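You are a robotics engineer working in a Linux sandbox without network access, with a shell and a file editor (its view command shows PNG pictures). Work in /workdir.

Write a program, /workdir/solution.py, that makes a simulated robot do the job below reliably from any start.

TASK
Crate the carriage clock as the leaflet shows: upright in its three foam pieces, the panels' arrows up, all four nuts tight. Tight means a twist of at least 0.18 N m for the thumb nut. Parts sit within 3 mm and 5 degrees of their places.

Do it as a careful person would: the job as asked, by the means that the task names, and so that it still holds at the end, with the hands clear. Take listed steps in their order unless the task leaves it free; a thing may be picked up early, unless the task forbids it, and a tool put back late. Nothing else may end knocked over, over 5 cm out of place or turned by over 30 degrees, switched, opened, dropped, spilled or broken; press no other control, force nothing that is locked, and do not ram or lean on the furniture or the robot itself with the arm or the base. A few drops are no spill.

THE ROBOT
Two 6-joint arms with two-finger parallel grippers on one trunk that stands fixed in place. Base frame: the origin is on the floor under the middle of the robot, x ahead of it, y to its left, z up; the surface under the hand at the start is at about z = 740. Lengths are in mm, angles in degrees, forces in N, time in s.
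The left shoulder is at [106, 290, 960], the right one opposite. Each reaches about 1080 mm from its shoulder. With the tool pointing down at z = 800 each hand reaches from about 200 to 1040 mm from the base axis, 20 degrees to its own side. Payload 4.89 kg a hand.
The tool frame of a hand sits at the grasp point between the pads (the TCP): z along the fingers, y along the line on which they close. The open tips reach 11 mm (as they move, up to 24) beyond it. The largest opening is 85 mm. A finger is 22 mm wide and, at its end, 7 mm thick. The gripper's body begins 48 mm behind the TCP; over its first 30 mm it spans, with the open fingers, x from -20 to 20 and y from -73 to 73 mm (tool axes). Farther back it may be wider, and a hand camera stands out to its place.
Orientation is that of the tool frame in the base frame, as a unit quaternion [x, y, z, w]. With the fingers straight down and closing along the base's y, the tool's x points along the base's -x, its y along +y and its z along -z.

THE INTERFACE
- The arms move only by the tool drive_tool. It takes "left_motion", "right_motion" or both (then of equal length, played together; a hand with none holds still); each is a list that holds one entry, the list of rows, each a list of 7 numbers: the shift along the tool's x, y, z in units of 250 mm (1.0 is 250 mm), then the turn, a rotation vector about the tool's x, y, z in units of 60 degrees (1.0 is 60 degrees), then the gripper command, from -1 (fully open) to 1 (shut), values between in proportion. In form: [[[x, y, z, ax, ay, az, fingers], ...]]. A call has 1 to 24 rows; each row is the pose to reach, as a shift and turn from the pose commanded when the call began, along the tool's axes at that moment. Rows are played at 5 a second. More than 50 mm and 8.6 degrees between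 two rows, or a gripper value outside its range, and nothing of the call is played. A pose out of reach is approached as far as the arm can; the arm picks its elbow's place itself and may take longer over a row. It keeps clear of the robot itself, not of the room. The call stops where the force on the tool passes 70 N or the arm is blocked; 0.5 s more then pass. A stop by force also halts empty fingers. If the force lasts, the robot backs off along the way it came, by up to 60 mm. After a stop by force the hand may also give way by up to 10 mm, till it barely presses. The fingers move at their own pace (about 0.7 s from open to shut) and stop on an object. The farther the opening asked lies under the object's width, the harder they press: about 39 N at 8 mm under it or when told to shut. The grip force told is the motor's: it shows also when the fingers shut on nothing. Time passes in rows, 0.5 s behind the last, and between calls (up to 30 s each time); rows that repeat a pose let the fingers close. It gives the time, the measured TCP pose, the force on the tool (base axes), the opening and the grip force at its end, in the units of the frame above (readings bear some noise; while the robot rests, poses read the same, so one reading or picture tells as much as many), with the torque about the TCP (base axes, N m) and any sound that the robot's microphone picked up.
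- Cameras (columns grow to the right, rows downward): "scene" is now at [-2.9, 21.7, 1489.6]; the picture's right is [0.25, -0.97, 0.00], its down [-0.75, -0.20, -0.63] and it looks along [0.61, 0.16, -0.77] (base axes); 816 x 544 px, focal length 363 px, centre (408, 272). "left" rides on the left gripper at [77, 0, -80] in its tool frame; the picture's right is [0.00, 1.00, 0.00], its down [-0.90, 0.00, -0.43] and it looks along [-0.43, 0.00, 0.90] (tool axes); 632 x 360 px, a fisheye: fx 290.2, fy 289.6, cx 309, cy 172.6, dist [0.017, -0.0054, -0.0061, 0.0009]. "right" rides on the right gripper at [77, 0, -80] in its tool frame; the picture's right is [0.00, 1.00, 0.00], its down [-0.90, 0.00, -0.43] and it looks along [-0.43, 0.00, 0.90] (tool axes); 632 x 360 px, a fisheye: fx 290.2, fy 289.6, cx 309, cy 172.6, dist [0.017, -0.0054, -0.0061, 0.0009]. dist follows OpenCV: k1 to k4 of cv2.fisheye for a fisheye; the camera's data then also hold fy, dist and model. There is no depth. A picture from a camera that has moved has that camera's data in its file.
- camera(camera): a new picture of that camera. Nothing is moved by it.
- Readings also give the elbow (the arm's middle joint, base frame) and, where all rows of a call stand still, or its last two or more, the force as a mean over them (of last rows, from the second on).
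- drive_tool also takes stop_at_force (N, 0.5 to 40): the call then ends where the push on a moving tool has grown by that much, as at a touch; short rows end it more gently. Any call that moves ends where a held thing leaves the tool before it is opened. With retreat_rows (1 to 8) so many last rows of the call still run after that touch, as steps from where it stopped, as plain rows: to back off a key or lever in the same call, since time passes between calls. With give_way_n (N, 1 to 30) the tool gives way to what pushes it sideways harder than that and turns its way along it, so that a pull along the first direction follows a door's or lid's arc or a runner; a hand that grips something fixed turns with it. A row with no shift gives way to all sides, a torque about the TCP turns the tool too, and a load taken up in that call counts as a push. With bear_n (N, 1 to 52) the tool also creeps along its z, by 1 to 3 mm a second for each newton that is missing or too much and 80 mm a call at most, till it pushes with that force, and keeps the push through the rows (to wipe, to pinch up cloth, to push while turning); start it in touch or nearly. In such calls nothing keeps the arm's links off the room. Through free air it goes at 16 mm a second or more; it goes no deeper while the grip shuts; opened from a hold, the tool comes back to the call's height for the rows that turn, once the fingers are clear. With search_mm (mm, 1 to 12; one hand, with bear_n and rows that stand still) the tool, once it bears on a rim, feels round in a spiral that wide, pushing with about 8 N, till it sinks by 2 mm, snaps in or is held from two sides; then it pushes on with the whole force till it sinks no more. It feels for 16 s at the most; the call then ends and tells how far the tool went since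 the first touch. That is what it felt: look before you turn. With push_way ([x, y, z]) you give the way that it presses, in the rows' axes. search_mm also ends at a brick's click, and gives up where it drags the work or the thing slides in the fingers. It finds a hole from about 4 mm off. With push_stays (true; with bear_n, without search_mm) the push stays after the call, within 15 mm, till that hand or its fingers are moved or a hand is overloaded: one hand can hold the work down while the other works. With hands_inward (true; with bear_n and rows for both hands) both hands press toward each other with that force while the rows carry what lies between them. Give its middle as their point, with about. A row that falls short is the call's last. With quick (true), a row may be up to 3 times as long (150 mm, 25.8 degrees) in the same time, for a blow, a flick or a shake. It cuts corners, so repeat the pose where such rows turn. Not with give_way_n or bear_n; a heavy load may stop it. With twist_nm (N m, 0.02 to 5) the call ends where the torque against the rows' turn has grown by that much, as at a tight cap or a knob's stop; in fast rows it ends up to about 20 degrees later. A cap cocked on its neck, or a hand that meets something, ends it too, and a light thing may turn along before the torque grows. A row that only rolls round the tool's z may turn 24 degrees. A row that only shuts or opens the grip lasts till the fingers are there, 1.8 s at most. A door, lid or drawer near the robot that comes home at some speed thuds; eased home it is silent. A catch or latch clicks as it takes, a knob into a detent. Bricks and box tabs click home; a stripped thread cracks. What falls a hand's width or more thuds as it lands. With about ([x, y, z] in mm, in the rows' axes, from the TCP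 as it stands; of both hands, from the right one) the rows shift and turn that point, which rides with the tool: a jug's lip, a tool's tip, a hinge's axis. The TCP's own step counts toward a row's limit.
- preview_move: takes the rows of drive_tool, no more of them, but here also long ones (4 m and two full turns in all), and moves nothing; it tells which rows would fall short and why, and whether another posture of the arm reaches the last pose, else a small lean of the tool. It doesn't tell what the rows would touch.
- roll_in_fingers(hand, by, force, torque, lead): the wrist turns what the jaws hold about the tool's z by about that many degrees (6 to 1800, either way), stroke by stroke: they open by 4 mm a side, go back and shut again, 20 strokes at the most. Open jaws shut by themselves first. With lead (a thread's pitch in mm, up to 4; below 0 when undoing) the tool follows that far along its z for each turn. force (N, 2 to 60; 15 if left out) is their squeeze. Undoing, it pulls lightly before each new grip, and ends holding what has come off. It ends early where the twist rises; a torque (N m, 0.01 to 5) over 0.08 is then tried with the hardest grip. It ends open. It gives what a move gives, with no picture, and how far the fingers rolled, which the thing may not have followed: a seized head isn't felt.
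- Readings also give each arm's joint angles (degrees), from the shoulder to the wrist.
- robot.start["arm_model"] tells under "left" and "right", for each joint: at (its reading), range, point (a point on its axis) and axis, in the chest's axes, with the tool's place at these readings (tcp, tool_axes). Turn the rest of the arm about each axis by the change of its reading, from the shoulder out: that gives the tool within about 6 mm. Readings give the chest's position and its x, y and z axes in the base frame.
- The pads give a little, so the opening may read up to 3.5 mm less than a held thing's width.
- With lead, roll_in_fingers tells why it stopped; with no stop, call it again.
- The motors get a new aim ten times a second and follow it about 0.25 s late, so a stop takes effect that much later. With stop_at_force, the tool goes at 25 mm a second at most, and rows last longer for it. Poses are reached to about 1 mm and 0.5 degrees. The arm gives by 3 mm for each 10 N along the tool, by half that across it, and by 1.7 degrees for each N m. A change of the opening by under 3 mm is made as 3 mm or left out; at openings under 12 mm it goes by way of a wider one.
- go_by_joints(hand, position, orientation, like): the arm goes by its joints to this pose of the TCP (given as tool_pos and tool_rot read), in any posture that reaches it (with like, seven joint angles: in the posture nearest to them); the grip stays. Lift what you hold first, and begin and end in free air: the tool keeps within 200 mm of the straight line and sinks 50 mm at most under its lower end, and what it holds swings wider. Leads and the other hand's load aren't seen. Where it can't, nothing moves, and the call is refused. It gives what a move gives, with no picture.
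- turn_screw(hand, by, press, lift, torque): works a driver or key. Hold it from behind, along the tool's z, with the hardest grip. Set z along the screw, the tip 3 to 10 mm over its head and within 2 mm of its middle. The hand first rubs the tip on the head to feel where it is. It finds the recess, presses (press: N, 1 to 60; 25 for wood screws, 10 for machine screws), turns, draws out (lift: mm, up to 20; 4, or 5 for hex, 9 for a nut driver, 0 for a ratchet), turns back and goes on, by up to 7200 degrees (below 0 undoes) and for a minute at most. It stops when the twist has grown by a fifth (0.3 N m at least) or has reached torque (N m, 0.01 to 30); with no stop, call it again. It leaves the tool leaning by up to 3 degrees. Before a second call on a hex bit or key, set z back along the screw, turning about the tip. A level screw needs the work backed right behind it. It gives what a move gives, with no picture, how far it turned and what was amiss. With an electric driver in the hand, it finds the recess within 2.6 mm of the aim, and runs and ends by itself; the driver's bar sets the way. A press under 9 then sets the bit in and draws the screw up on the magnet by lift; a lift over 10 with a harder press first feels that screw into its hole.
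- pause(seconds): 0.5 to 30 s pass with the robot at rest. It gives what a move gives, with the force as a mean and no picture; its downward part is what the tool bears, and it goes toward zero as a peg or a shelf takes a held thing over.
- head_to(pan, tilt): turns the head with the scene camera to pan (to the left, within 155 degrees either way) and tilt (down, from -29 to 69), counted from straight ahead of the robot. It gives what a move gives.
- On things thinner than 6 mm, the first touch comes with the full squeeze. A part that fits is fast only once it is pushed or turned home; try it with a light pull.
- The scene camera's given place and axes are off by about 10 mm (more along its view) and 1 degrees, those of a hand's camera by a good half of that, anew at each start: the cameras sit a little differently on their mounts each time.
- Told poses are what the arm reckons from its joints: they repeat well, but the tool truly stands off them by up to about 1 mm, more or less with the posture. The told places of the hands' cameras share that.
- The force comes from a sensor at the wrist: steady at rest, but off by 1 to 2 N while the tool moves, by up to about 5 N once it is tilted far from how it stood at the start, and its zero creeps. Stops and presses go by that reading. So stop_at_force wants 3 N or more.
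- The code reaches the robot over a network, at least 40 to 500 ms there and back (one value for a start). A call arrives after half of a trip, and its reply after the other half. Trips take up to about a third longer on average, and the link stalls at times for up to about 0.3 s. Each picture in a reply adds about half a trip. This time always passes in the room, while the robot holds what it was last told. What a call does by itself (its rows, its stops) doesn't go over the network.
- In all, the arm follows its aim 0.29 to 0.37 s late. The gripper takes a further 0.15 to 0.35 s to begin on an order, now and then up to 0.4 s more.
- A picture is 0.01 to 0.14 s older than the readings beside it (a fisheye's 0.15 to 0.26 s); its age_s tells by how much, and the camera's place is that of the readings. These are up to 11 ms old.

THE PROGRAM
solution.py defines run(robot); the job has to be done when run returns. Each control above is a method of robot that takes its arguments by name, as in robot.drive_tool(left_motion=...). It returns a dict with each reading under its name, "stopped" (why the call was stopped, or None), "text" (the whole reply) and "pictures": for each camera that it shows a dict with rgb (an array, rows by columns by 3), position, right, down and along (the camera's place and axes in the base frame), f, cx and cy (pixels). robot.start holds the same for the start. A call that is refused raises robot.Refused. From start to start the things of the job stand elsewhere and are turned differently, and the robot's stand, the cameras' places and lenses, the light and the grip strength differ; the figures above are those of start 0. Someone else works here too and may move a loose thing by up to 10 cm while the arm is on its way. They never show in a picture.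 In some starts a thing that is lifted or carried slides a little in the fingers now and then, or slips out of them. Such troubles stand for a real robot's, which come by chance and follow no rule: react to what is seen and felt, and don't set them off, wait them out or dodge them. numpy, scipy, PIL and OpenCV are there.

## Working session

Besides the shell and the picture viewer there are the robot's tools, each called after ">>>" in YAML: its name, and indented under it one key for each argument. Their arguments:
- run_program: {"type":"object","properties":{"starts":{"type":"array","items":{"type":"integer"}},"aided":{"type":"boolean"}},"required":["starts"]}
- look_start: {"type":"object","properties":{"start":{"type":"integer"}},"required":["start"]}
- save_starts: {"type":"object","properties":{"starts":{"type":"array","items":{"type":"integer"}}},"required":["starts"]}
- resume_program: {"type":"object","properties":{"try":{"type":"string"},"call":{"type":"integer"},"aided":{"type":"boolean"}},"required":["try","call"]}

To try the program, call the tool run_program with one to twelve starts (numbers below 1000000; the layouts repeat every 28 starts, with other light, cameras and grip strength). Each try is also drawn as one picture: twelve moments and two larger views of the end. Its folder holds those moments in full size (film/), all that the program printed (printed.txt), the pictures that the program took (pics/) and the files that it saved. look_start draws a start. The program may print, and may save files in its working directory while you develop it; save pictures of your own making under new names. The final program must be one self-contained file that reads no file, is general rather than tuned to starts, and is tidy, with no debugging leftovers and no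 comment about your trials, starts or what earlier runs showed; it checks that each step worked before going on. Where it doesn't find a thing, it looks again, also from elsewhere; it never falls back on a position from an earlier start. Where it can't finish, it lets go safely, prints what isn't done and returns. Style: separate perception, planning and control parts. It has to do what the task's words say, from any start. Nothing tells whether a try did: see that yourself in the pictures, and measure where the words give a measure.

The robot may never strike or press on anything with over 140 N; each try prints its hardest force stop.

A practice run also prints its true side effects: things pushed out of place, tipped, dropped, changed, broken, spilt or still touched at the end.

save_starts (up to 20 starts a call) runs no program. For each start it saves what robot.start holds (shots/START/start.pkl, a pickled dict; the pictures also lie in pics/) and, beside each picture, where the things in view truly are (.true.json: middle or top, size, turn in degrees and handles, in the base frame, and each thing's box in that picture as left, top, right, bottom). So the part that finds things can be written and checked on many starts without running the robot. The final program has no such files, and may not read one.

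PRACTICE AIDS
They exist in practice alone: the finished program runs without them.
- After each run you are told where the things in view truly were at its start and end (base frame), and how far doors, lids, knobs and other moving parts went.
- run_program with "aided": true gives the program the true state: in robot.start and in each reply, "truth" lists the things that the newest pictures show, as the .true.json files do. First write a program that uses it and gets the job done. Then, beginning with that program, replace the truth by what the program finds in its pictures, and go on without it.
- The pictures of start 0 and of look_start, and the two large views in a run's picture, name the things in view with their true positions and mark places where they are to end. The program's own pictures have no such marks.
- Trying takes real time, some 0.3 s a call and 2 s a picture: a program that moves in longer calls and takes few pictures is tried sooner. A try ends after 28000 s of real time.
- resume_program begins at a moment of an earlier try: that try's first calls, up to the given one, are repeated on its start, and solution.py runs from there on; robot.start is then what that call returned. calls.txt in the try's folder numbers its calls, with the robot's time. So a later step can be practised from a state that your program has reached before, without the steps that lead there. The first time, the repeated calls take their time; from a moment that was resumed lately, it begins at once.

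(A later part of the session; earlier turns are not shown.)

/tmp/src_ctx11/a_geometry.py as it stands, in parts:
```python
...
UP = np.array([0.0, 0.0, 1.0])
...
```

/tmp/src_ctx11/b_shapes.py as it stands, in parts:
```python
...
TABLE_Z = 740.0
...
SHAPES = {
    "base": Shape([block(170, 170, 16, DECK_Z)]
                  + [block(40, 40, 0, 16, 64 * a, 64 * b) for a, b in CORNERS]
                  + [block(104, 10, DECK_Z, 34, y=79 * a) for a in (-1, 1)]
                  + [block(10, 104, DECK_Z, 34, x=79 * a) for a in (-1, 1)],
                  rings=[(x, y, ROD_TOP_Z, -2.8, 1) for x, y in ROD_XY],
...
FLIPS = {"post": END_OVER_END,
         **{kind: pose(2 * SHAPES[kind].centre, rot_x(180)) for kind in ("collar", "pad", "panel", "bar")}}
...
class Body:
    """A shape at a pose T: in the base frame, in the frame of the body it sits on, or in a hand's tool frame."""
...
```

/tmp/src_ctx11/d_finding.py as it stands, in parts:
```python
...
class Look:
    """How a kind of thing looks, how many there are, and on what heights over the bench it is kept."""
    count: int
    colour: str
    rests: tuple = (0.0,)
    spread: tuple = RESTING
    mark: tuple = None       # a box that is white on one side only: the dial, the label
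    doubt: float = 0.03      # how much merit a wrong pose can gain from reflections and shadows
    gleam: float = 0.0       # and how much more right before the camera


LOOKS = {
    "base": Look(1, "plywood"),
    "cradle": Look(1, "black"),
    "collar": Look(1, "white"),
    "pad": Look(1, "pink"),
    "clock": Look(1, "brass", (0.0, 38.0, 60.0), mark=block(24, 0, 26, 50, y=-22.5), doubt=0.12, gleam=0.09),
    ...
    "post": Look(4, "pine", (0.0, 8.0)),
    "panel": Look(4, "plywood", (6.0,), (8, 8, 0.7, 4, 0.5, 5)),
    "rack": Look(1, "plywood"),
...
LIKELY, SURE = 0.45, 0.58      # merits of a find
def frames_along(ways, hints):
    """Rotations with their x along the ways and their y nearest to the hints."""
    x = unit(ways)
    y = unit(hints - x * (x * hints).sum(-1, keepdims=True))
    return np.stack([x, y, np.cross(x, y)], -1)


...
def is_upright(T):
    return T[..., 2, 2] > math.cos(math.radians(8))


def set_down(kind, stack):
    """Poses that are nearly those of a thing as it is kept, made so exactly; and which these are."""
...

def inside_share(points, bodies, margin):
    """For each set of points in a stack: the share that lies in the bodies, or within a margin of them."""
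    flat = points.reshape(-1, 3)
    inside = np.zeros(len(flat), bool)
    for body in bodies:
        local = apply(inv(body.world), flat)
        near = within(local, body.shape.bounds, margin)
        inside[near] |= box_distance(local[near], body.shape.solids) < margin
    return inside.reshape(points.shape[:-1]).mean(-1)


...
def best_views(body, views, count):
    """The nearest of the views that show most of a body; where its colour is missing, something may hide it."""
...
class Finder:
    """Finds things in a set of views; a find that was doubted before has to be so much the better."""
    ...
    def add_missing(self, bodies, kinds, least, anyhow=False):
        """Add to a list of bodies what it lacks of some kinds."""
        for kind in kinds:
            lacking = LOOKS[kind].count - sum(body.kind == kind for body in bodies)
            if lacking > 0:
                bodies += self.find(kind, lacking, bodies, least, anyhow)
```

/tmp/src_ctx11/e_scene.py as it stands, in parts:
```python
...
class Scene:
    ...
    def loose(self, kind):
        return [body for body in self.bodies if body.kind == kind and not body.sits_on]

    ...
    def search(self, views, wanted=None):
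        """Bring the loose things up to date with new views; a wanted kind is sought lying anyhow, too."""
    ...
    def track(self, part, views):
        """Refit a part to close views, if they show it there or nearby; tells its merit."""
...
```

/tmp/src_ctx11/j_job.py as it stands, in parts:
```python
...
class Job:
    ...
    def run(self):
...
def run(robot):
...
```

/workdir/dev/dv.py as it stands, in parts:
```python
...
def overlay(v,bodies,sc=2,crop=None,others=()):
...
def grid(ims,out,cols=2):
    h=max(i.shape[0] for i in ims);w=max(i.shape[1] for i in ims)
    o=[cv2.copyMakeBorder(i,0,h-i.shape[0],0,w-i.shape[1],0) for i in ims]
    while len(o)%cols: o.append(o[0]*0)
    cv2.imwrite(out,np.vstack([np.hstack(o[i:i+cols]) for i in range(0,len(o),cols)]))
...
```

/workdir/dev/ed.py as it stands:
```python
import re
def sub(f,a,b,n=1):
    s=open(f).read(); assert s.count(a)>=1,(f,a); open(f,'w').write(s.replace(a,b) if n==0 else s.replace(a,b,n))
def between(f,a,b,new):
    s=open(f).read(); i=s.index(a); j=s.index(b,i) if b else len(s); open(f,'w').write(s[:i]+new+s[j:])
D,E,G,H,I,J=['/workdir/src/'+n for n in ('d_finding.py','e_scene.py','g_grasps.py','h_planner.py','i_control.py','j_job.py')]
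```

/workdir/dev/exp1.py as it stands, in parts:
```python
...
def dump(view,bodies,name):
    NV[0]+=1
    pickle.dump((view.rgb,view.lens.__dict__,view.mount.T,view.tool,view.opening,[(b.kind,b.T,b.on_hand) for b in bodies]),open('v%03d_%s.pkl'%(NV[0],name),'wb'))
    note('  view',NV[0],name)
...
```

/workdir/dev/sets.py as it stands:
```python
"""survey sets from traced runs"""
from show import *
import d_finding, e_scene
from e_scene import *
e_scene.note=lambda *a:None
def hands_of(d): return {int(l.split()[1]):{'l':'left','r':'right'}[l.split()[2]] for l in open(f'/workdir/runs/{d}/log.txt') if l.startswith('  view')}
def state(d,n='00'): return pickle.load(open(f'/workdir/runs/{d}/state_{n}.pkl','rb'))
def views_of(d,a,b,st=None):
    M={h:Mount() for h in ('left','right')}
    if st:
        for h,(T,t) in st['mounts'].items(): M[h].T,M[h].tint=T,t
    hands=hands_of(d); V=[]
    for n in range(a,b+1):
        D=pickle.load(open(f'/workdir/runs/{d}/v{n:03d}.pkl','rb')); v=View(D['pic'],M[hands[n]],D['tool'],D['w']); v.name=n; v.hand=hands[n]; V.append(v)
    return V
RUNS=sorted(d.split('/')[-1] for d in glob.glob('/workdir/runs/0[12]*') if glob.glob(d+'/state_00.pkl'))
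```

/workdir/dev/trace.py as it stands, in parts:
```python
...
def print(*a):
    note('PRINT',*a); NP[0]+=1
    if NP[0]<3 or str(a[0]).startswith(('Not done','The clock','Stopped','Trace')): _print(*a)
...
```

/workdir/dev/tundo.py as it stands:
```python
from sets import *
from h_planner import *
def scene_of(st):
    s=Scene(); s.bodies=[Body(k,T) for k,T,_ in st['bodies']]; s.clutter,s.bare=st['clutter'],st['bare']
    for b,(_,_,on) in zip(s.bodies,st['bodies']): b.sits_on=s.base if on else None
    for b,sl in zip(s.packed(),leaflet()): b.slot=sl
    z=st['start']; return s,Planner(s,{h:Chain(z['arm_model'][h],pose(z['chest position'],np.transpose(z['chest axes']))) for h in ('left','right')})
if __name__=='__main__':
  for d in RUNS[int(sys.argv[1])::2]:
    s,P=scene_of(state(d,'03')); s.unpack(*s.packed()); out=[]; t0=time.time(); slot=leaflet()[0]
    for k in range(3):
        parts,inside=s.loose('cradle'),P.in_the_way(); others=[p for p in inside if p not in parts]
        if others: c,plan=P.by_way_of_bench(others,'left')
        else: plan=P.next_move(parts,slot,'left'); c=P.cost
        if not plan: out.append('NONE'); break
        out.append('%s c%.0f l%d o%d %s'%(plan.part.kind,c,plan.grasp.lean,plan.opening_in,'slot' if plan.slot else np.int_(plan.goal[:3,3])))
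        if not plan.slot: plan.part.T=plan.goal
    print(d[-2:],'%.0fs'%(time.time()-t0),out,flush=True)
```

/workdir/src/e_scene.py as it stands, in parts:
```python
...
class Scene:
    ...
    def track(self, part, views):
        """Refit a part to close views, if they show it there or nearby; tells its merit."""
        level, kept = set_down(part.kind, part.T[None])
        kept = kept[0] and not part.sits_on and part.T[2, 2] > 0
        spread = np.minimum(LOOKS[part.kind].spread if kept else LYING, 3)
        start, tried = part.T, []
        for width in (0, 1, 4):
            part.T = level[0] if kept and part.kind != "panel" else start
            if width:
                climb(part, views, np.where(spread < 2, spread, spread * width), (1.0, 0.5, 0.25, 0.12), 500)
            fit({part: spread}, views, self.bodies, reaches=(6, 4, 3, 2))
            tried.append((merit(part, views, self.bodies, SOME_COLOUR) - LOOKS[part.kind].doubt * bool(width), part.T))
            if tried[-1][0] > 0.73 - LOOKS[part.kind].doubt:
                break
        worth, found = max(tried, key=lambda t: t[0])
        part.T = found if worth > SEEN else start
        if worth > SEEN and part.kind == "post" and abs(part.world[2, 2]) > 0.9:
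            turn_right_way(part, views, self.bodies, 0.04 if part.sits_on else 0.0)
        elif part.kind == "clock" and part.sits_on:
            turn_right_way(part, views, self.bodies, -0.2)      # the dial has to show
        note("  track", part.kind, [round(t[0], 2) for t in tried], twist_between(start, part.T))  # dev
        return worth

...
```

View /tmp/a.png

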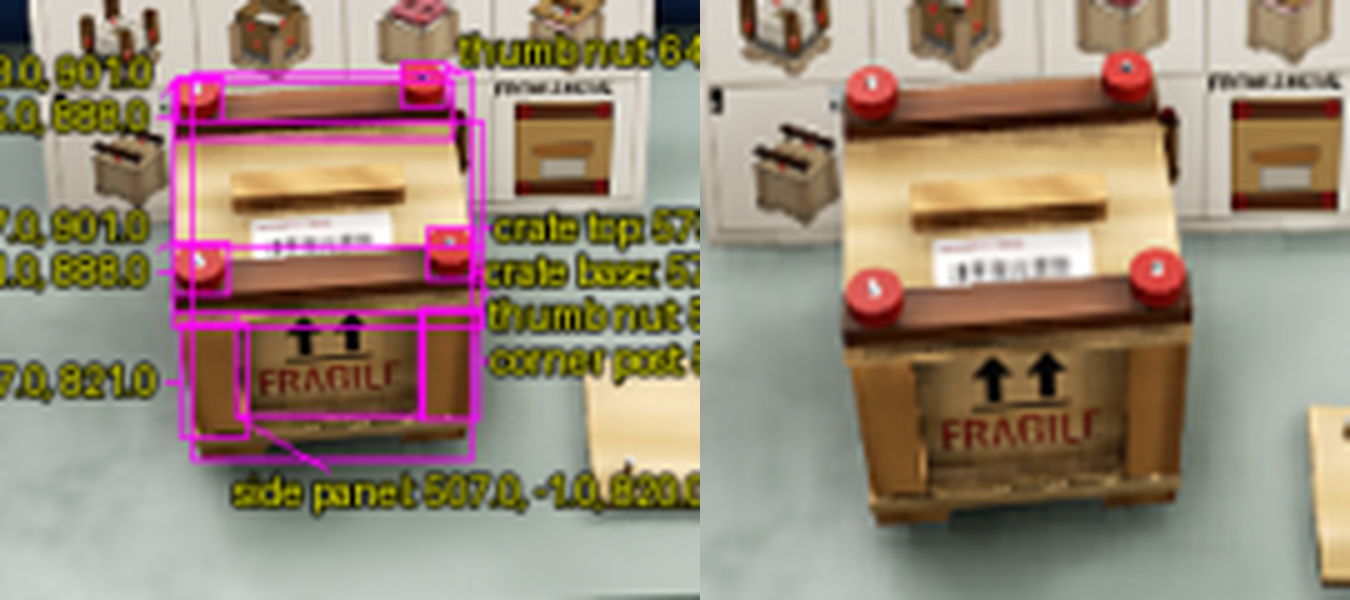

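```bash
cd /workdir; grep -n "is_upright\|set_down\|FLIPS\|stood_up\|tilt_of" src/*.py; cat dev/trace.py; cat dev/x_drop.py; cat dev/tload.py
```

```text
src/a_geometry.py:90:def tilt_of(T):
src/a_geometry.py:94:def stood_up(T):
src/b_shapes.py:161:FLIPS = {"post": END_OVER_END,
src/d_finding.py:147:def is_upright(T):
src/d_finding.py:151:def set_down(kind, stack):
src/d_finding.py:154:    if kind in FLIPS:
src/d_finding.py:155:        stack = np.where(stack[:, 2:3, 2:3] < 0, stack @ FLIPS[kind], stack)
src/d_finding.py:157:    kept = is_upright(stack) & (np.abs(misfit).min(1) < 9)
src/d_finding.py:294:            stack, kept = set_down(kind, stack)
src/d_finding.py:317:            level, kept = set_down(body.kind, body.T[None])
src/e_scene.py:137:        level, kept = set_down(part.kind, part.T[None])
src/j_job.py:209:        in_rack = part.kind == "panel" and is_upright(part.T)
src/j_job.py:210:        free = stood_up(part.T) @ inv(part.T) @ start if in_rack else shifted(start, self.planner.way_out(part))
src/j_job.py:247:        part.T = set_down(part.kind, plan.goal[None])[0][0]
import os, pickle, time, traceback, builtins
np.set_printoptions(suppress=True,precision=2,linewidth=170)
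LOG=open('log.txt','w'); T0=time.time(); JOB=[None]; NC=[0]; NV=[0]; PENDING=[]
def note(*a): builtins.print(*[round(float(x),2) if isinstance(x,(float,np.floating)) else x for x in a],file=LOG,flush=True)
def snapshot(job):
    s=job.scene
    return dict(bodies=[(b.kind,b.T,bool(b.sits_on)) for b in s.bodies],clutter=s.clutter,bare=s.bare,mounts={h:(a.mount.T,a.mount.tint) for h,a in job.arms.items()},
        grips={h:a.grip for h,a in job.arms.items()},arm=job.arm and job.arm.side,to_do=len(job.to_do),surveys=job.surveys,call=NC[0],start=job.start0)
def flush_views():
    job=JOB[0]
    for name,pic,v,load in PENDING:
        pickle.dump(dict(pic=pic,tool=v.tool,w=v.opening,mount=(v.mount.T,v.mount.tint),bodies=[(b.kind,b.world,False) for b in job.scene.bodies]+([(load.kind,load.T,True)] if load else [])),open(name,'wb'))
    PENDING.clear()
_call=Link.call; CMD={}; GOAL={}; _print=builtins.print; NP=[0]
def print(*a):
    note('PRINT',*a); NP[0]+=1
    if NP[0]<3 or str(a[0]).startswith(('Not done','The clock','Stopped','Trace')): _print(*a)
def L(x): return '['+' '.join('%.1f'%v for v in x)+']'
def call(self,name,**kw):
    flush_views()
    for h,a in JOB[0].arms.items(): CMD.setdefault(h,a.tool)
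    r=_call(self,name,**kw); NC[0]+=1
    if name!='camera':
        h='left' if 'left_motion' in kw or kw.get('hand')=='left' else 'right'; err=''
        for g,a in JOB[0].arms.items():
            if g+'_motion' in kw and not r['stopped'] and 'bear_n' not in kw:
                row=np.array(kw[g+'_motion'][0][-1]); CMD[g]=CMD[g]@pose(row[:3]*250,spin(row[3:6]*60))
                if g==h and g in GOAL: err='e%s c%s a%.1f'%(L((a.tool-GOAL[g])[:3,3]),L((a.tool-CMD[g])[:3,3]),gap(a.tool,GOAL[g])[1])
            elif g==h: CMD[g]=a.tool
        opts=' '.join('%s=%s'%(k.replace('stop_at_force','saf'),v) for k,v in kw.items() if 'motion' not in k and k not in('hand','push_way'))
        extra={k:v for k,v in r.items() if not k.startswith(('left','right','chest','head','stopped','stops so')) and k not in('t','text','pictures','truth')}
        stop=(r['stopped'] or '').replace('the force on the tool changed by as much as was asked','TOUCH').replace('stopped in row ','r').split('; the commanded')[0]
        note('   #%d'%NC[0],name[:5],h[0],opts,len(kw.get(h+'_motion',[[]])[0]),'t',r['t'],L(r[h+'_tool_pos']),'F'+L(r[h+'_force']),'w',r[h+'_grip_width'],r[h+'_finger_force'],stop[:150],extra or '',err,'M',r[h+'_ft_torque'])
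    self.last=r
    return r
Link.call=call
_rows=Arm.rows
def rows(self,path): GOAL[self.side]=path[-1]; return _rows(self,path)
Arm.rows=rows
_look=Arm.look
def look(self):
    v=_look(self); NV[0]+=1; note('  view',NV[0],self.side[0])
    PENDING.append(('v%03d.pkl'%NV[0],self.link.last['pictures'][self.side],v,self.load)); return v
Arm.look=look
def wrap_method(cls,name,before=None,after=None):
    f=getattr(cls,name)
    def g(self,*a,**k):
        if before: before(self,*a,**k)
        try: r=f(self,*a,**k)
        except Setback as e:
            if name in('fetch','insert','check','stand_on_bench'): note('SETBACK',name,e)
            raise
        if after: after(self,r,*a,**k)
        return r
    setattr(cls,name,g)
def on_pack(job,slot):
    n=job.slots.index(slot); note('=====',n,slot.kind,'call',NC[0],'t',job.link.readings['t'],'real %.0f'%(time.time()-T0)); pickle.dump(snapshot(job),open('state_%02d%s.pkl'%(n,'_%d'%NC[0] if os.path.exists('state_%02d.pkl'%n) else ''),'wb'))
def on_fetch(job,p):
    note('== plan',p.part.kind,p.side,'slot' if p.slot else 'bench %s'%p.goal[:3,3],np.int_(p.part.centre),'tilt %.0f'%tilt_of(p.part.world),'lean',p.grasp.lean,'heading %.0f'%heading_of(p.pick),'open',p.opening_in,p.opening_out,'cost',getattr(job.planner,'cost',0))
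def on_found(sc,r,*a,**k):
    note('FOUND lacking',{k:sc.lacking(k) for k in LOOKS if sc.lacking(k)},'low',[(b.kind,round(b.worth,2),tuple(np.int_(b.centre).tolist())) for b in sc.bodies if getattr(b,'worth',1)<SURE and not b.sits_on])
wrap_method(Job,'pack',on_pack); wrap_method(Job,'fetch',on_fetch)
for n in ('insert','check','stand_on_bench'): wrap_method(Job,n)
wrap_method(Scene,'begin',None,on_found); wrap_method(Scene,'search',None,on_found)
_init=Job.__init__
def init(self,robot):
    JOB[0]=self
    if RESUME:
        st=pickle.load(open(RESUME,'rb')); 
        for k in ('arm_model','chest position','chest axes'): robot.start.setdefault(k,st['start'][k])
    _init(self,robot); self.start0={k:v for k,v in robot.start.items() if k in('arm_model','chest position','chest axes')}
    if RESUME:
        s=self.scene; s.bodies=[Body(k,T) for k,T,_ in st['bodies']]; s.clutter,s.bare=st['clutter'],st['bare']
        for b,(_,_,on) in zip(s.bodies,st['bodies']): b.sits_on=s.base if on else None
        for b,sl in zip(s.packed(),self.slots): b.slot=sl; assert b.kind==sl.kind
        for h,a in self.arms.items(): a.mount.T,a.mount.tint=st['mounts'][h]; a.grip=st['grips'][h]
        self.arm=self.arms.get(st['arm']); self.surveys=st['surveys']; NC[0]=st['call']
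        s.begin=lambda views:None; survey=self.survey
        def skip(): self.survey=survey
        self.survey=skip
Job.__init__=init
_pack=Job.pack
def pack(self,slot):
    if self.slots.index(slot)>=STOP: raise Unfinished('dev stop')
    return _pack(self,slot)
Job.pack=pack
_run=run
def run(robot):
    try: _run(robot)
    except Exception:
        note(traceback.format_exc()); print(traceback.format_exc()[-600:])
    flush_views(); note('END t',JOB[0].link.readings['t'],'real %.0f'%(time.time()-T0)); pickle.dump(snapshot(JOB[0]),open('state_end.pkl','wb'))
# practice only: provoke drops and misplacements
import re as _re
_m=_re.search(r'start(\d+)',os.getcwd()); START=int(_m.group(1)) if _m else 0
_rnd=np.random.default_rng(START)
DROPS={}
for _k,_slots,_p in (('cradle',[0],.5),('clock',[1],.4),('collar',[2],.5),('post',[3,4,5,6],.7),('panel',[9,10],.3),('pad',[11],.7),('top',[12],.7),('bar',[13,14],1.),('nut',[15],1.)):
    _n=int(_rnd.choice(_slots)); _h=_rnd.uniform(70,135)
    if _rnd.random()<globals().get('CHANCE',{}).get(_k,_p): DROPS[_n]=_h
SPECIAL=globals().get('SPECIALS',{}).get(START)
if SPECIAL: DROPS={n:h for n,h in DROPS.items() if n>2}
note('INJECT',DROPS,SPECIAL)
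_lift=Job.lift
def lift(self,plan):
    n=self.slots.index(self.to_do[0])
    if n not in DROPS or plan.part.kind!=self.to_do[0].kind: return _lift(self,plan)
    arm=self.arm; h=DROPS.pop(n); touch=arm.touch; z0=arm.tool[2,3]
    def dropping(*way,**k):
        del arm.touch
        top=way[-1][0]; r=touch(*way[:-1],(at_height(top,min(z0+h,top[2,3])),30),**k)
        if r: return r
        hold=HOLDS[plan.part.kind]; note('PRINT injected drop',plan.part.kind,'%.0f'%(arm.tool[2,3]-z0))
        arm.set_opening(hold.openings[0] if hold.soft else hold.width+7); self.link.drive({arm:[arm.commanded]*3}); arm.set_opening(hold.width if hold.soft else 0)
        return None
    arm.touch=dropping
    return _lift(self,plan)
Job.lift=lift
_pack2=Job.pack; DONE=set()
def pack(self,slot):
    if SPECIAL=='cradle' and slot.kind=='cradle' and not DONE:
        slot.bias=(2.8,0); slot.play=(9,9)
    if SPECIAL=='cradle' and slot.kind=='clock' and not DONE:
        slot.bias=(2.8,0)
    if SPECIAL=='cradle' and slot.kind=='collar' and not DONE:
        DONE.add(1); self.slots[0].bias=self.slots[1].bias=(0,0); self.slots[0].play=(1.2,.9)
    if SPECIAL=='clock' and slot.kind=='clock' and not DONE:
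        c=self.scene.loose('clock')[0]; slot.T=slot.T@pose(rot=rot_z(90)); chk=self.check
        def check(part,s):
            del self.check; DONE.add(1); slot.T=leaflet()[1].T; return chk(part,s)
        slot.T=leaflet()[1].T@pose(rot=rot_z(90)); self.check=check
    if SPECIAL=='collar' and slot.kind=='collar' and not DONE:
        slot.bias=(0,2.4); chk=self.check
        def check(part,s):
            del self.check; DONE.add(1); slot.bias=(0,0); return chk(part,s)
        self.check=check
    return _pack2(self,slot)
Job.pack=pack
"""tload.py RUN kind [starts]: re-track held parts offline along each hold"""
from show import *
import re,builtins,e_scene
from e_scene import *
from g_grasps import HOLDS
out=[]
e_scene.note=lambda *a: out.append(a)
run,kind=sys.argv[1:3]; only=sys.argv[3:]
ims=[]
for d in sorted(glob.glob(f'/workdir/runs/{run}_start*'),key=lambda d:int(d.split('start')[1])):
    if only and d.split('start')[1] not in only: continue
    lines=open(d+'/log.txt').read().split('\n'); T=None; dirty=False
    for i,l in enumerate(lines):
        if l.startswith('== plan'): T=None; dirty=False
        if 'search_mm' in l: dirty=True
        if l.startswith('  load '+kind) and not dirty:
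            n=int(lines[i-1].split()[1]); v,B=get(d.split('/')[-1],n)
            held=[b for b in B if b.on_hand]
            if not held: continue
            old=held[0]; sc=Scene(); sc.bodies=[b for b in B if not b.on_hand]
            if T is None:
                tw=np.array([float(x) for x in re.findall(r'\[([^]]*)\]',l)[-1].split()])
                T=T0=inv(twist_pose(tw))@old.T; print()
            load=Body(kind,T,True,HELD_SHAPES.get(kind))
            w=sc.track_load(load,v,kind in('cradle','collar')); T=load.T
            print(d.split('start')[1],'v%d'%n,out[-1][2],'new',np.round(twist_between(pose(),T@inv(T0)),1),'old',np.round(twist_between(pose(),old.T@inv(T0)),1))
```

```bash
cd /workdir; sed -n 140,238p src/b_shapes.py; cat dev/show.py; ls runs | grep -c .; ls -d runs/0[12]* | tr '\n' ' '; df -h /workdir | tail -1
```

```text
    "collar": foam(54, [block(51, 51, 0, 54)]),
    "pad": foam(20, [block(30, 36, 0, 20, x=30 * a) for a in (-1, 1)]),
    "clock": Shape([block(47, 47, 0.9, 6), block(44.6, 44.6, 6, 62.5), block(47, 47, 62.5, 66.8)],
                   extras=[block(44, 44, 0, 1), block(30, 6, 66.8, 75)]),
    "post": Shape([block(30, 30, -55, 55)],
                  [block(8, 8, -55, 55), block(12, 8, -55, 55, x=15), block(8, 12, -55, 55, y=15)]),
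    "panel": Shape([block(116, 6, 0, 109)]),
    "top": Shape([block(170, 170, 0, 6), block(90, 18, 6, 20)], rings=[(x, y, 6, -4.2, 1) for x, y in ROD_XY]),
    "bar": Shape([block(170, 24, 0, 12)], rings=[(ROD_OFFSET * a, 0, 12, -4.2, 1) for a in (-1, 1)]),
    "nut": Shape(rings=[(0, 0, NUT_HEIGHT, 13.6, 1), (0, 0, NUT_HEIGHT, -3.0, 1), (0, 0, 5, 13.6, -1),
                        (0, 0, 0, 8.5, -1), (0, 0, 0, -3.0, -1)],
                 rods=[(0, 0, 6, NUT_HEIGHT, 13.6), (0, 0, 0, 4, 8.5)],
                 extras=[block(*size, 5, NUT_HEIGHT) for size in ((26, 7), (23, 13), (13, 23), (7, 26))]
                 + [block(12, 12, 0, 5)], step=2.5),
    "pegboard": Shape([block(110, 110, 0, 8)], extras=[block(6, 6, 8, 26, 34 * a, 34 * b) for a, b in CORNERS]),
    "rack": Shape([block(150, 150, 0, 6)]),
}
# A held panel is seen edge on, so that only its short edges tell where it is.
HELD_SHAPES = {"panel": Shape([block(116, 6, 0, 109)], least=14)}
# The turns upside down that leave a shape the same.
END_OVER_END = pose(rot=rot_z(90) @ rot_x(180))
FLIPS = {"post": END_OVER_END,
         **{kind: pose(2 * SHAPES[kind].centre, rot_x(180)) for kind in ("collar", "pad", "panel", "bar")}}


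def tip_reach(opening):
    """How far the finger tips reach beyond the TCP; they swing on a four-bar linkage."""
    return -32.6 + math.sqrt(57.15 ** 2 - (min(opening, 86) / 2 - 5.2) ** 2)


def both_fingers(blocks):
    return blocks + [(x0, x1, -y1, -y0, z0, z1) for x0, x1, y0, y1, z0, z1 in blocks]


@lru_cache(maxsize=None)
def hand_shape(opening):
    """Fingers, links, body and camera in the tool frame, for an opening in whole mm."""
    half, tip = opening / 2, tip_reach(opening)
    links = [(-11, 11, half, half + 7.5, tip - 42, tip),
             (-11, 11, half, half + 14, tip - 44, tip - 9),
             (-14, 14, half, half + 31, tip - 62, tip - 44),
             (-19, 19, min(half + 2, 20), (half + 104) / 2, -70, tip - 58),
             (-19, 19, 0, 73, -105, -66)]
    body = [block(40, 50, -105, -48), block(76, 44, -190, -100), block(44, 76, -190, -100),
            block(62, 62, -190, -100), (-56, -30, -16, 16, -125, -87),
            (30, 64, -6, 6, -134, -108), (62, 100, -15, 15, -125, -88)]
    return Shape(both_fingers(links) + body, step=5.0)


def pad_shape(opening):
    """The two grey finger pads as the hand's own camera sees them."""
    half, tip = opening / 2, tip_reach(opening)
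    return Shape(both_fingers([(-10.8, 10.8, half + 0.1, half + 6.9, tip - 38.2, tip - 3.4)]), step=1.5)


@dataclass(eq=False)
class Body:
    """A shape at a pose T: in the base frame, in the frame of the body it sits on, or in a hand's tool frame."""
    kind: str
    T: np.ndarray
    on_hand: bool = False
    shape: Shape = None
    sits_on: object = None
    slot: object = None           # its place on that body
    support: float = 0.0
    only_in: object = None

    def __post_init__(self):
        self.shape = self.shape or SHAPES[self.kind]

    @property
    def world(self):
        return self.sits_on.T @ self.T if self.sits_on else self.T

    def pose_in(self, view):
        return view.tool @ self.T if self.on_hand else self.world

    @property
    def centre(self):
        return apply(self.world, self.shape.centre)

    @property
    def corners(self):
        return apply(self.world, self.shape.corners)


def clearance(shape, T, bodies, enough=12.0):
    """The least gap between a shape at a pose and some bodies, negative where they overlap."""
    least = enough
    for body in bodies:
        if np.linalg.norm(apply(T, shape.centre) - body.centre) > shape.radius + body.shape.radius + enough:
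            continue
        between = inv(body.world) @ T
        for a, b, D in ((shape, body.shape, between), (body.shape, shape, inv(between))):
            points = apply(D, a.points)
            points = points[within(points, b.bounds, max(least, 0.0))]
            if len(points):
                least = min(least, float(box_distance(points, b.solids).min()))
    return least
"""show.py RUNDIR n1 n2 ... [-s scale] [-c cols] [-r 1 raw] [-x crop]: overlay dumps into /tmp/a.png"""
from dv import *
def get(d,n):
    if not d[0].isdigit() or '_' not in d: raise ValueError(d)
    D=pickle.load(open(f'/workdir/runs/{d}/v{int(n):03d}.pkl','rb'))
    m=Mount(); m.T,m.tint=D['mount']; v=View(D['pic'],m,D['tool'],D['w']); v.name=f'{d}:{n}'
    return v,[Body(k,T,oh) for k,T,oh in D['bodies'] if k in SHAPES]
if __name__=='__main__':
    a=sys.argv[1:]; o={'-s':'1.5','-c':'2','-r':'0','-x':''}
    for k in o:
        if k in a: i=a.index(k); o[k]=a[i+1]; del a[i:i+2]
    ims=[];d=None
    for n in a:
        if '_' in n: d=n.replace('_','_start') if 'start' not in n else n; continue
        v,B=get(d,n); ims.append(overlay(v,B if o['-r']=='0' else [],float(o['-s']),eval(o['-x']) if o['-x'] else None))
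    grid(ims,'/tmp/a.png',int(o['-c']))
95
runs/010_start12 runs/010_start13 runs/010_start14 runs/010_start15 runs/010_start16 runs/010_start17 runs/010_start18 runs/010_start19 runs/010_start20 runs/010_start21 runs/010_start22 runs/010_start23 runs/011_start24 runs/011_start25 runs/011_start26 runs/011_start27 runs/011_start28 runs/011_start29 runs/011_start30 runs/011_start31 runs/011_start32 runs/011_start34 runs/011_start35 runs/011_start36 runs/019_start56 runs/019_start57 runs/019_start58 runs/019_start59 runs/019_start60 runs/019_start61 runs/019_start63 runs/019_start64 runs/019_start65 runs/019_start66 runs/019_start69 runs/019_start70 runs/020_start70 runs/021_start67 runs/021_start71 runs/021_start72 runs/021_start74 runs/021_start75 runs/021_start76 runs/021_start77 runs/021_start79 runs/021_start81 runs/021_start82 runs/021_start83 runs/021_start86 runs/022_start74 runs/022_start79 runs/022_start82 runs/022_start83 runs/022_start86 runs/023_start101 runs/023_start106 runs/023_start107 runs/023_start108 runs/023_start111 runs/023_start96 runs/024_start106 runs/024_start70 runs/025_start85 runs/025_start87 runs/025_start90 runs/025_start91 runs/025_start92 runs/025_start94 runs/026_start113 runs/026_start115 runs/026_start118 runs/026_start119 runs/026_start120 runs/026_start122 runs/026_start124 runs/026_start129 runs/026_start134 runs/026_start135 runs/026_start136 runs/026_start139 /dev/vda        252G  8.3G   73G  11% /
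```

```bash
cd /workdir; cp -r src /tmp/src_ctx12; cat > /tmp/t3.py <<'E'
from sets import *
tag=sys.argv[1]
R=[d for d in RUNS if d[:3] in('021','025','026')]
for d in R:
    st=state(d,'00'); V=views_of(d,1,24,st)
    B=[Body(k,T) for k,T,_ in st['bodies']]
    known=[b for b in B if b.kind not in('panel','rack','pegboard','nut')]
    F=Finder(V); F.add_missing(known,['panel'],SURE); F.add_missing(known,['panel'],LIKELY)
    P=sorted([b for b in known if b.kind=='panel'],key=lambda b:b.T[0,3])
    print(d[4:],'L%d'%(int(d.split('start')[1])%28),' | '.join('%.2f %4.0f %4.0f r%5.1f'%(b.worth,*b.T[:2,3],np.degrees(np.arcsin(b.T[2,1]))*np.sign(b.T[0,1])) for b in P),flush=True)
E
(time dev/py /tmp/t3.py old > /tmp/t3_old.txt 2>&1) 2>&1 | grep real & 
sleep 8
cat > /tmp/e.py <<'E'
from ed import *
between(D,'def is_upright(T):','def inside_share','''def set_down(kind, stack):
    """Poses that are nearly those of a thing as it is kept, made so exactly; and which these are."""
    shape, look = SHAPES[kind], LOOKS[kind]
    if kind in FLIPS:
        stack = np.where(stack[:, 2:3, 2:3] < 0, stack @ FLIPS[kind], stack)
    level, along = stack.copy(), stack[:, :3, 0] * (1, 1, 0)
    level[:, :3, :3] = frames_along(along, stack[:, :3, 1] if look.leans else np.cross(UP, along))
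    level[:, :3, 3] += (stack[:, :3, :3] - level[:, :3, :3]) @ (shape.bounds[1] * UP)
    heights = TABLE_Z + np.array(look.rests) - shape.bounds[0, 2]
    level[:, 2, 3] = heights[np.abs(stack[:, 2, 3, None] - heights).argmin(1)]
    kept = (level[:, :3, 2] * stack[:, :3, 2]).sum(1) > math.cos(math.radians(8))
    kept &= (level[:, 2, 2] > math.cos(math.radians(20))) & (np.abs(level - stack)[:, 2, 3] < 9)
    return np.where(kept[:, None, None], level, stack), kept


''')
sub(D,'''    gleam: float = 0.0       # and how much more right before the camera
''','''    gleam: float = 0.0       # and how much more right before the camera
    leans: bool = False      # it stands on an edge
''')
sub(D,'(8, 8, 0.7, 4, 0.5, 5)),','(8, 8, 0.7, 4, 0.5, 5), leans=True),')
sub(E,'''level[0] if kept and part.kind != "panel" else start''','''level[0] if kept else start''')
sub(J,'''in_rack = part.kind == "panel" and is_upright(part.T)''','''in_rack = part.kind == "panel" and set_down(part.kind, part.T[None])[1][0]''')
E
dev/py /tmp/e.py; (time dev/py /tmp/t3.py new > /tmp/t3_new.txt 2>&1) 2>&1 | grep real; wait; paste -d'\n' /tmp/t3_old.txt /tmp/t3_new.txt
```

```text
real	1m41.969s
real	1m40.947s
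start113 L1 0.66  425 -299 r -0.3 | 0.77  466 -298 r  0.6 | 0.73  506 -298 r  0.1 | 0.59  545 -297 r -0.2
start113 L1 0.66  425 -299 r -0.3 | 0.77  466 -298 r  0.6 | 0.73  506 -298 r  0.1 | 0.60  545 -297 r -0.3
start115 L3 0.61  557 -249 r -0.4 | 0.68  588 -259 r -0.1 | 0.76  626 -271 r -0.1 | 0.73  664 -285 r  0.4
start115 L3 0.75  549 -246 r -4.9 | 0.78  587 -258 r -0.2 | 0.81  626 -271 r -0.1 | 0.72  664 -285 r  0.4
start118 L6 0.73  591 -392 r -0.1 | 0.79  630 -384 r -0.0 | 0.74  669 -376 r  0.1 | 0.74  708 -368 r -0.1
start118 L6 0.73  591 -392 r -0.1 | 0.79  630 -384 r -0.0 | 0.74  669 -376 r  0.2 | 0.73  708 -368 r -0.0
start119 L7 0.71  513 -369 r  0.1 | 0.72  552 -368 r -0.0 | 0.70  592 -368 r -0.5 | 0.68  633 -368 r  0.4
start119 L7 0.71  512 -369 r  0.0 | 0.72  552 -369 r -0.1 | 0.70  592 -368 r -0.5 | 0.68  633 -368 r  0.4
start120 L8 0.70  438 -388 r  0.1 | 0.69  475 -400 r -0.5 | 0.78  514 -413 r -0.1 | 0.69  552 -426 r  0.4
start120 L8 0.71  438 -388 r  0.0 | 0.69  480 -402 r  2.2 | 0.78  514 -413 r -0.1 | 0.69  552 -426 r  0.4
start122 L10 0.69  382 -242 r  0.1 | 0.69  421 -243 r -0.3 | 0.80  461 -245 r -0.0 | 0.70  502 -246 r  0.1
start122 L10 0.71  385 -242 r  1.6 | 0.69  421 -243 r -0.3 | 0.80  461 -245 r -0.0 | 0.70  502 -246 r  0.1
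start124 L12 0.76  495 -353 r -0.4 | 0.74  535 -352 r -0.5 | 0.78  576 -349 r  0.0 | 0.76  616 -348 r  0.1
start124 L12 0.77  499 -352 r  1.9 | 0.75  535 -351 r -0.4 | 0.78  576 -349 r  0.0 | 0.72  616 -348 r  0.1
start129 L17 0.75  527 -346 r -0.2 | 0.77  567 -349 r -0.1 | 0.77  607 -354 r -0.1 | 0.75  647 -358 r  0.5
start129 L17 0.74  527 -346 r -0.3 | 0.77  567 -349 r -0.1 | 0.77  607 -354 r -0.1 | 0.75  647 -358 r  0.5
start134 L22 0.71  363 -361 r -0.0 | 0.70  402 -363 r -0.5 | 0.75  443 -363 r -0.4 | 0.70  483 -364 r -0.1
start134 L22 0.71  363 -361 r  0.0 | 0.70  402 -363 r -0.5 | 0.74  443 -363 r -0.3 | 0.71  483 -364 r -0.2
start135 L23 0.69  435 -260 r -0.3 | 0.70  475 -261 r  0.0 | 0.74  515 -262 r -0.0 | 0.59  562 -270 r -0.8
start135 L23 0.69  435 -260 r -0.3 | 0.74  478 -262 r  1.5 | 0.74  515 -262 r -0.0 | 0.65  554 -268 r -5.2
start136 L24 0.71  415 -419 r -0.6 | 0.82  456 -420 r -0.1 | 0.75  496 -420 r -0.1 | 0.68  536 -420 r -0.3
start136 L24 0.71  415 -419 r -0.6 | 0.82  456 -420 r -0.1 | 0.75  496 -420 r -0.1 | 0.68  536 -420 r -0.3
start139 L27 0.73  363 -216 r -0.1 | 0.71  403 -217 r -0.1 | 0.73  442 -219 r -0.4 | 0.76  482 -221 r -0.1
start139 L27 0.73  363 -216 r -0.0 | 0.71  403 -217 r -0.1 | 0.73  442 -219 r -0.4 | 0.76  482 -221 r -0.1
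```

```bash
cd /workdir; cat > /tmp/e.py <<'E'
from ed import *
sub(D,'''    level[:, :3, :3] = frames_along(along, stack[:, :3, 1] if look.leans else np.cross(UP, along))
''','''    leaning = look.leans & (np.abs(stack[:, 2, 1:2]) > math.sin(math.radians(3)))
    level[:, :3, :3] = frames_along(along, np.where(leaning, stack[:, :3, 1], np.cross(UP, along)))
''')
sub(D,'# it stands on an edge','# it stands on an edge, and may lean to either side')
E
dev/py /tmp/e.py; (time dev/py /tmp/t3.py new > /tmp/t3_new.txt 2>&1) 2>&1 | grep real &
cat > /tmp/t4.py <<'E'
from sets import *
from tundo import scene_of
import e_scene
e_scene.note=lambda *a:print('   ',*a)
d='026_start135'
def show(s): print(' | '.join('%s r%.1f p%.1f'%(np.round(b.T[:3,3],1),np.degrees(np.arcsin(b.T[2,1])),np.degrees(np.arcsin(b.T[2,0]))) for b in s.loose('panel')))
st=state(d,'00_57'); s,P=scene_of(state(d,'01')); show(s)
for n in ('03',):
    st=state(d,n); s,P=scene_of(st); show(s)
    s.search(views_of(d,56,61,st),'post'); show(s)
E
dev/py /tmp/t4.py; grep -n "view 1[01][0-9] \|track panel\|== plan panel\|PRINT" runs/026_start135/log.txt | sed -n 1,60p; wait; paste -d'\n' /tmp/t3_old.txt /tmp/t3_new.txt
```

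```text
[ 434.8 -259.7  746.3] r0.3 p0.0 | [ 513.2 -261.1  747.9] r1.0 p0.7 | [ 474.8 -261.   747.4] r0.0 p-0.1 | [ 561.1 -269.9  747.4] r-1.1 p0.5
[ 434.8 -259.7  746.3] r0.3 p0.0 | [ 513.2 -261.1  747.9] r1.0 p0.7 | [ 474.8 -261.   747.4] r0.0 p-0.1 | [ 561.1 -269.9  747.4] r-1.1 p0.5
[ 434.8 -257.8  746.9] r-0.3 p0.1 | [ 513.2 -261.1  747.9] r1.0 p0.7 | [ 473.9 -259.5  746.7] r0.3 p0.1 | [ 545.1 -265.7  746.7] r-10.0 p-0.5
53:PRINT cradle: the cradle is not where it was
192:PRINT post: the post left the fingers
310:PRINT post: the post lies otherwise than planned
410:== plan panel right slot [ 474 -259  801] tilt 0 lean 0 heading 88 open 22 22 cost 8.13
415:  track panel [0.81] [-0.91 -0.17 -0.1   0.51  0.16 -0.43]
418:  track panel [0.8] [ 0.09  0.22 -0.12  0.05  0.19 -0.05]
432:  view 100 r
437:  view 101 r
452:  view 102 r
454:  track panel [0.8] [-0.62 -0.04 -0.62 -0.05  0.42  0.05]
457:== plan panel right slot [ 434 -257  801] tilt 0 lean 0 heading 88 open 22 22 cost 8.2
459:  view 103 r
460:  track panel [0.79] [-1.29 -0.14 -0.18  0.58 -0.02 -0.22]
462:  view 104 r
463:  track panel [0.74] [ 0.21  0.11 -0.22  0.11  0.06  0.09]
468:  view 105 r
471:  view 106 r
476:  view 107 r
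491:  view 108 r
493:  track panel [0.81] [ 0.76  0.09 -1.05  0.09 -0.29  0.03]
496:== plan panel right slot [ 554 -266  800] tilt 10 lean 0 heading 89 open 22 22 cost 6.09
499:  view 109 r
500:  track panel [0.61, 0.6, 0.63] [  4.3    2.41   6.53   1.31 -12.83  -1.25]
503:PRINT panel: the panel lies otherwise than planned
505:== plan panel right slot [ 514 -261  802] tilt 1 lean 0 heading 88 open 22 22 cost 6.19
507:  view 110 r
508:  track panel [0.86] [-0.07  0.01 -0.31  0.14  0.29  0.09]
510:  view 111 r
511:  track panel [0.86] [-0.18  0.27 -0.49  0.23  0.31 -0.08]
516:  view 112 r
519:  view 113 r
524:  view 114 r
539:  view 115 r
541:  track panel [0.89] [ 0.36  0.03 -0.39  0.03 -0.11  0.  ]
544:== plan panel right slot [ 556 -258  805] tilt 15 lean 0 heading 89 open 22 22 cost 9.18
547:  view 116 r
548:  track panel [0.47, 0.62, 0.74] [  7.93   4.11 -23.95   2.45  -4.37  -0.15]
551:PRINT panel: the panel lies otherwise than planned
553:== plan panel right slot [ 554 -267  782] tilt 18 lean 0 heading 89 open 22 22 cost 9.63
556:  view 117 r
557:  track panel [0.74] [-0.67  0.23  0.37 -0.37  0.91 -1.24]
559:  view 118 r
560:  track panel [0.67, 0.62, 0.56] [-0.14  0.11  1.73 -0.01  1.09 -0.31]
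565:  view 119 r
673:PRINT panel: the panel did not go in
real	1m38.319s
start113 L1 0.66  425 -299 r -0.3 | 0.77  466 -298 r  0.6 | 0.73  506 -298 r  0.1 | 0.59  545 -297 r -0.2
start113 L1 0.66  425 -299 r -0.3 | 0.77  466 -298 r  0.6 | 0.73  506 -298 r  0.1 | 0.59  545 -297 r -0.2
start115 L3 0.61  557 -249 r -0.4 | 0.68  588 -259 r -0.1 | 0.76  626 -271 r -0.1 | 0.73  664 -285 r  0.4
start115 L3 0.75  549 -246 r -4.9 | 0.78  587 -258 r -0.2 | 0.76  626 -271 r -0.1 | 0.73  664 -285 r  0.4
start118 L6 0.73  591 -392 r -0.1 | 0.79  630 -384 r -0.0 | 0.74  669 -376 r  0.1 | 0.74  708 -368 r -0.1
start118 L6 0.73  591 -392 r -0.1 | 0.79  630 -384 r -0.0 | 0.74  669 -376 r  0.1 | 0.74  708 -368 r -0.1
start119 L7 0.71  513 -369 r  0.1 | 0.72  552 -368 r -0.0 | 0.70  592 -368 r -0.5 | 0.68  633 -368 r  0.4
start119 L7 0.71  513 -369 r  0.1 | 0.72  552 -368 r -0.0 | 0.70  592 -368 r -0.5 | 0.68  633 -368 r  0.4
start120 L8 0.70  438 -388 r  0.1 | 0.69  475 -400 r -0.5 | 0.78  514 -413 r -0.1 | 0.69  552 -426 r  0.4
start120 L8 0.72  445 -390 r  4.0 | 0.69  475 -400 r -0.5 | 0.78  514 -413 r -0.1 | 0.69  552 -426 r  0.4
start122 L10 0.69  382 -242 r  0.1 | 0.69  421 -243 r -0.3 | 0.80  461 -245 r -0.0 | 0.70  502 -246 r  0.1
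start122 L10 0.69  382 -242 r  0.1 | 0.69  421 -243 r -0.3 | 0.80  461 -245 r -0.0 | 0.70  502 -246 r  0.1
start124 L12 0.76  495 -353 r -0.4 | 0.74  535 -352 r -0.5 | 0.78  576 -349 r  0.0 | 0.76  616 -348 r  0.1
start124 L12 0.76  495 -353 r -0.4 | 0.74  535 -352 r -0.5 | 0.78  576 -349 r  0.0 | 0.76  616 -348 r  0.1
start129 L17 0.75  527 -346 r -0.2 | 0.77  567 -349 r -0.1 | 0.77  607 -354 r -0.1 | 0.75  647 -358 r  0.5
start129 L17 0.75  527 -346 r -0.2 | 0.77  567 -349 r -0.1 | 0.77  607 -354 r -0.1 | 0.75  647 -358 r  0.5
start134 L22 0.71  363 -361 r -0.0 | 0.70  402 -363 r -0.5 | 0.75  443 -363 r -0.4 | 0.70  483 -364 r -0.1
start134 L22 0.71  363 -361 r -0.0 | 0.70  402 -363 r -0.5 | 0.75  443 -363 r -0.4 | 0.70  483 -364 r -0.1
start135 L23 0.69  435 -260 r -0.3 | 0.70  475 -261 r  0.0 | 0.74  515 -262 r -0.0 | 0.59  562 -270 r -0.8
start135 L23 0.69  435 -260 r -0.3 | 0.70  475 -261 r  0.0 | 0.74  515 -262 r -0.0 | 0.65  554 -268 r -5.1
start136 L24 0.71  415 -419 r -0.6 | 0.82  456 -420 r -0.1 | 0.75  496 -420 r -0.1 | 0.68  536 -420 r -0.3
start136 L24 0.71  415 -419 r -0.6 | 0.82  456 -420 r -0.1 | 0.75  496 -420 r -0.1 | 0.68  536 -420 r -0.3
start139 L27 0.73  363 -216 r -0.1 | 0.71  403 -217 r -0.1 | 0.73  442 -219 r -0.4 | 0.76  482 -221 r -0.1
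start139 L27 0.73  363 -216 r -0.1 | 0.71  403 -217 r -0.1 | 0.73  442 -219 r -0.4 | 0.76  482 -221 r -0.1
```

```bash
cd /workdir; cat > /tmp/t4.py <<'E'
from sets import *
from tundo import scene_of
import e_scene,re
e_scene.note=lambda *a:print('   ',*[np.round(x,2) if isinstance(x,np.ndarray) else x for x in a])
def show(P): print(' | '.join('%s r%.1f p%.1f'%(np.round(b.T[:3,3],1),np.degrees(np.arcsin(b.T[2,1])),np.degrees(np.arcsin(b.T[2,0]))) for b in P))
d='026_start135'
st=state(d,'09'); s,P=scene_of(st); p=max(s.loose('panel'),key=lambda b:b.T[0,3]); show([p]); T0=p.T
for ns in ([109],[116],[117],[117,118]):
    s.track(p,views_of(d,ns[0],ns[-1],st)); show([p])
ims=[overlay(v,[p],1.5,None) for v in views_of(d,117,118,st)]
d='026_start120'
st=state(d,'00'); V=views_of(d,1,24,st)
B=[Body(k,T) for k,T,_ in st['bodies']]
known=[b for b in B if b.kind not in('panel','rack','pegboard','nut')]
F=Finder(V); F.add_missing(known,['panel'],SURE)
p=min([b for b in known if b.kind=='panel'],key=lambda b:b.T[0,3]); show([p]); Tp=p.T
import subprocess
print(subprocess.run(f"grep -A6 '== plan panel' /workdir/runs/{d}/log.txt | grep 'plan\|view\|track'",shell=True,capture_output=True,text=True).stdout)
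pickle.dump(Tp,open('/tmp/Tp.pkl','wb'))
ims+=[overlay(v,[p],1.5,None) for v in best_views(p,V,2)]
grid(ims,'/tmp/a.png',2)
E
dev/py /tmp/t4.py
```

```text
[ 545.  -265.5  747. ] r-9.9 p-0.6
      track panel [0.6, 0.78] [-0.87  6.51 -1.39  3.41 -0.53 -1.3 ]
[ 551.2 -264.7  744.5] r-6.5 p0.1
      track panel [0.78] [ 2.25 -0.28  1.46  0.38  0.2   0.19]
[ 551. -267.  746.] r-6.1 p-0.1
      track panel [0.73] [-0.14 -0.19  0.   -0.01 -0.15 -0.06]
[ 550.8 -266.8  746. ] r-6.1 p0.0
      track panel [0.72] [-0.25 -0.02  0.37  0.05  0.12 -0.07]
[ 550.9 -266.6  746.4] r-6.1 p-0.1
[ 445.  -390.1  746.4] r4.0 p-0.1
== plan panel right slot [ 437 -388  800] tilt 0 lean 0 heading 71 open 22 22 cost 7.32
  view 82 r
== plan panel right slot [ 513 -413  801] tilt 0 lean 0 heading 71 open 22 22 cost 4.69
  view 89 r
  track panel [0.82] [-0.19  0.03 -0.09 -0.1  -0.09 -0.25]
== plan panel right slot [ 475 -400  800] tilt 0 lean 0 heading 71 open 22 22 cost 4.32
  view 95 r
  track panel [0.72] [-1.5   0.02 -0.09  0.06 -0.05 -0.4 ]
  view 96 r
  track panel [0.66, 0.31, 0.3] [-0.05  0.02 -0.05  0.11  0.    0.62]
== plan panel right slot [ 551 -426  801] tilt 0 lean 0 heading 72 open 22 22 cost 5.71
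  view 101 r
  track panel [0.68, 0.52, 0.3] [-0.69 -0.08 -0.17  0.07 -0.08 -0.28]
  view 102 r
  track panel [0.67, 0.6, 0.57] [-1.42 -0.04 -0.33  0.01  0.19  0.16]
/tmp/t4.py:18: SyntaxWarning: invalid escape sequence '\|'
  print(subprocess.run(f"grep -A6 '== plan panel' /workdir/runs/{d}/log.txt | grep 'plan\|view\|track'",shell=True,capture_output=True,text=True).stdout)
```

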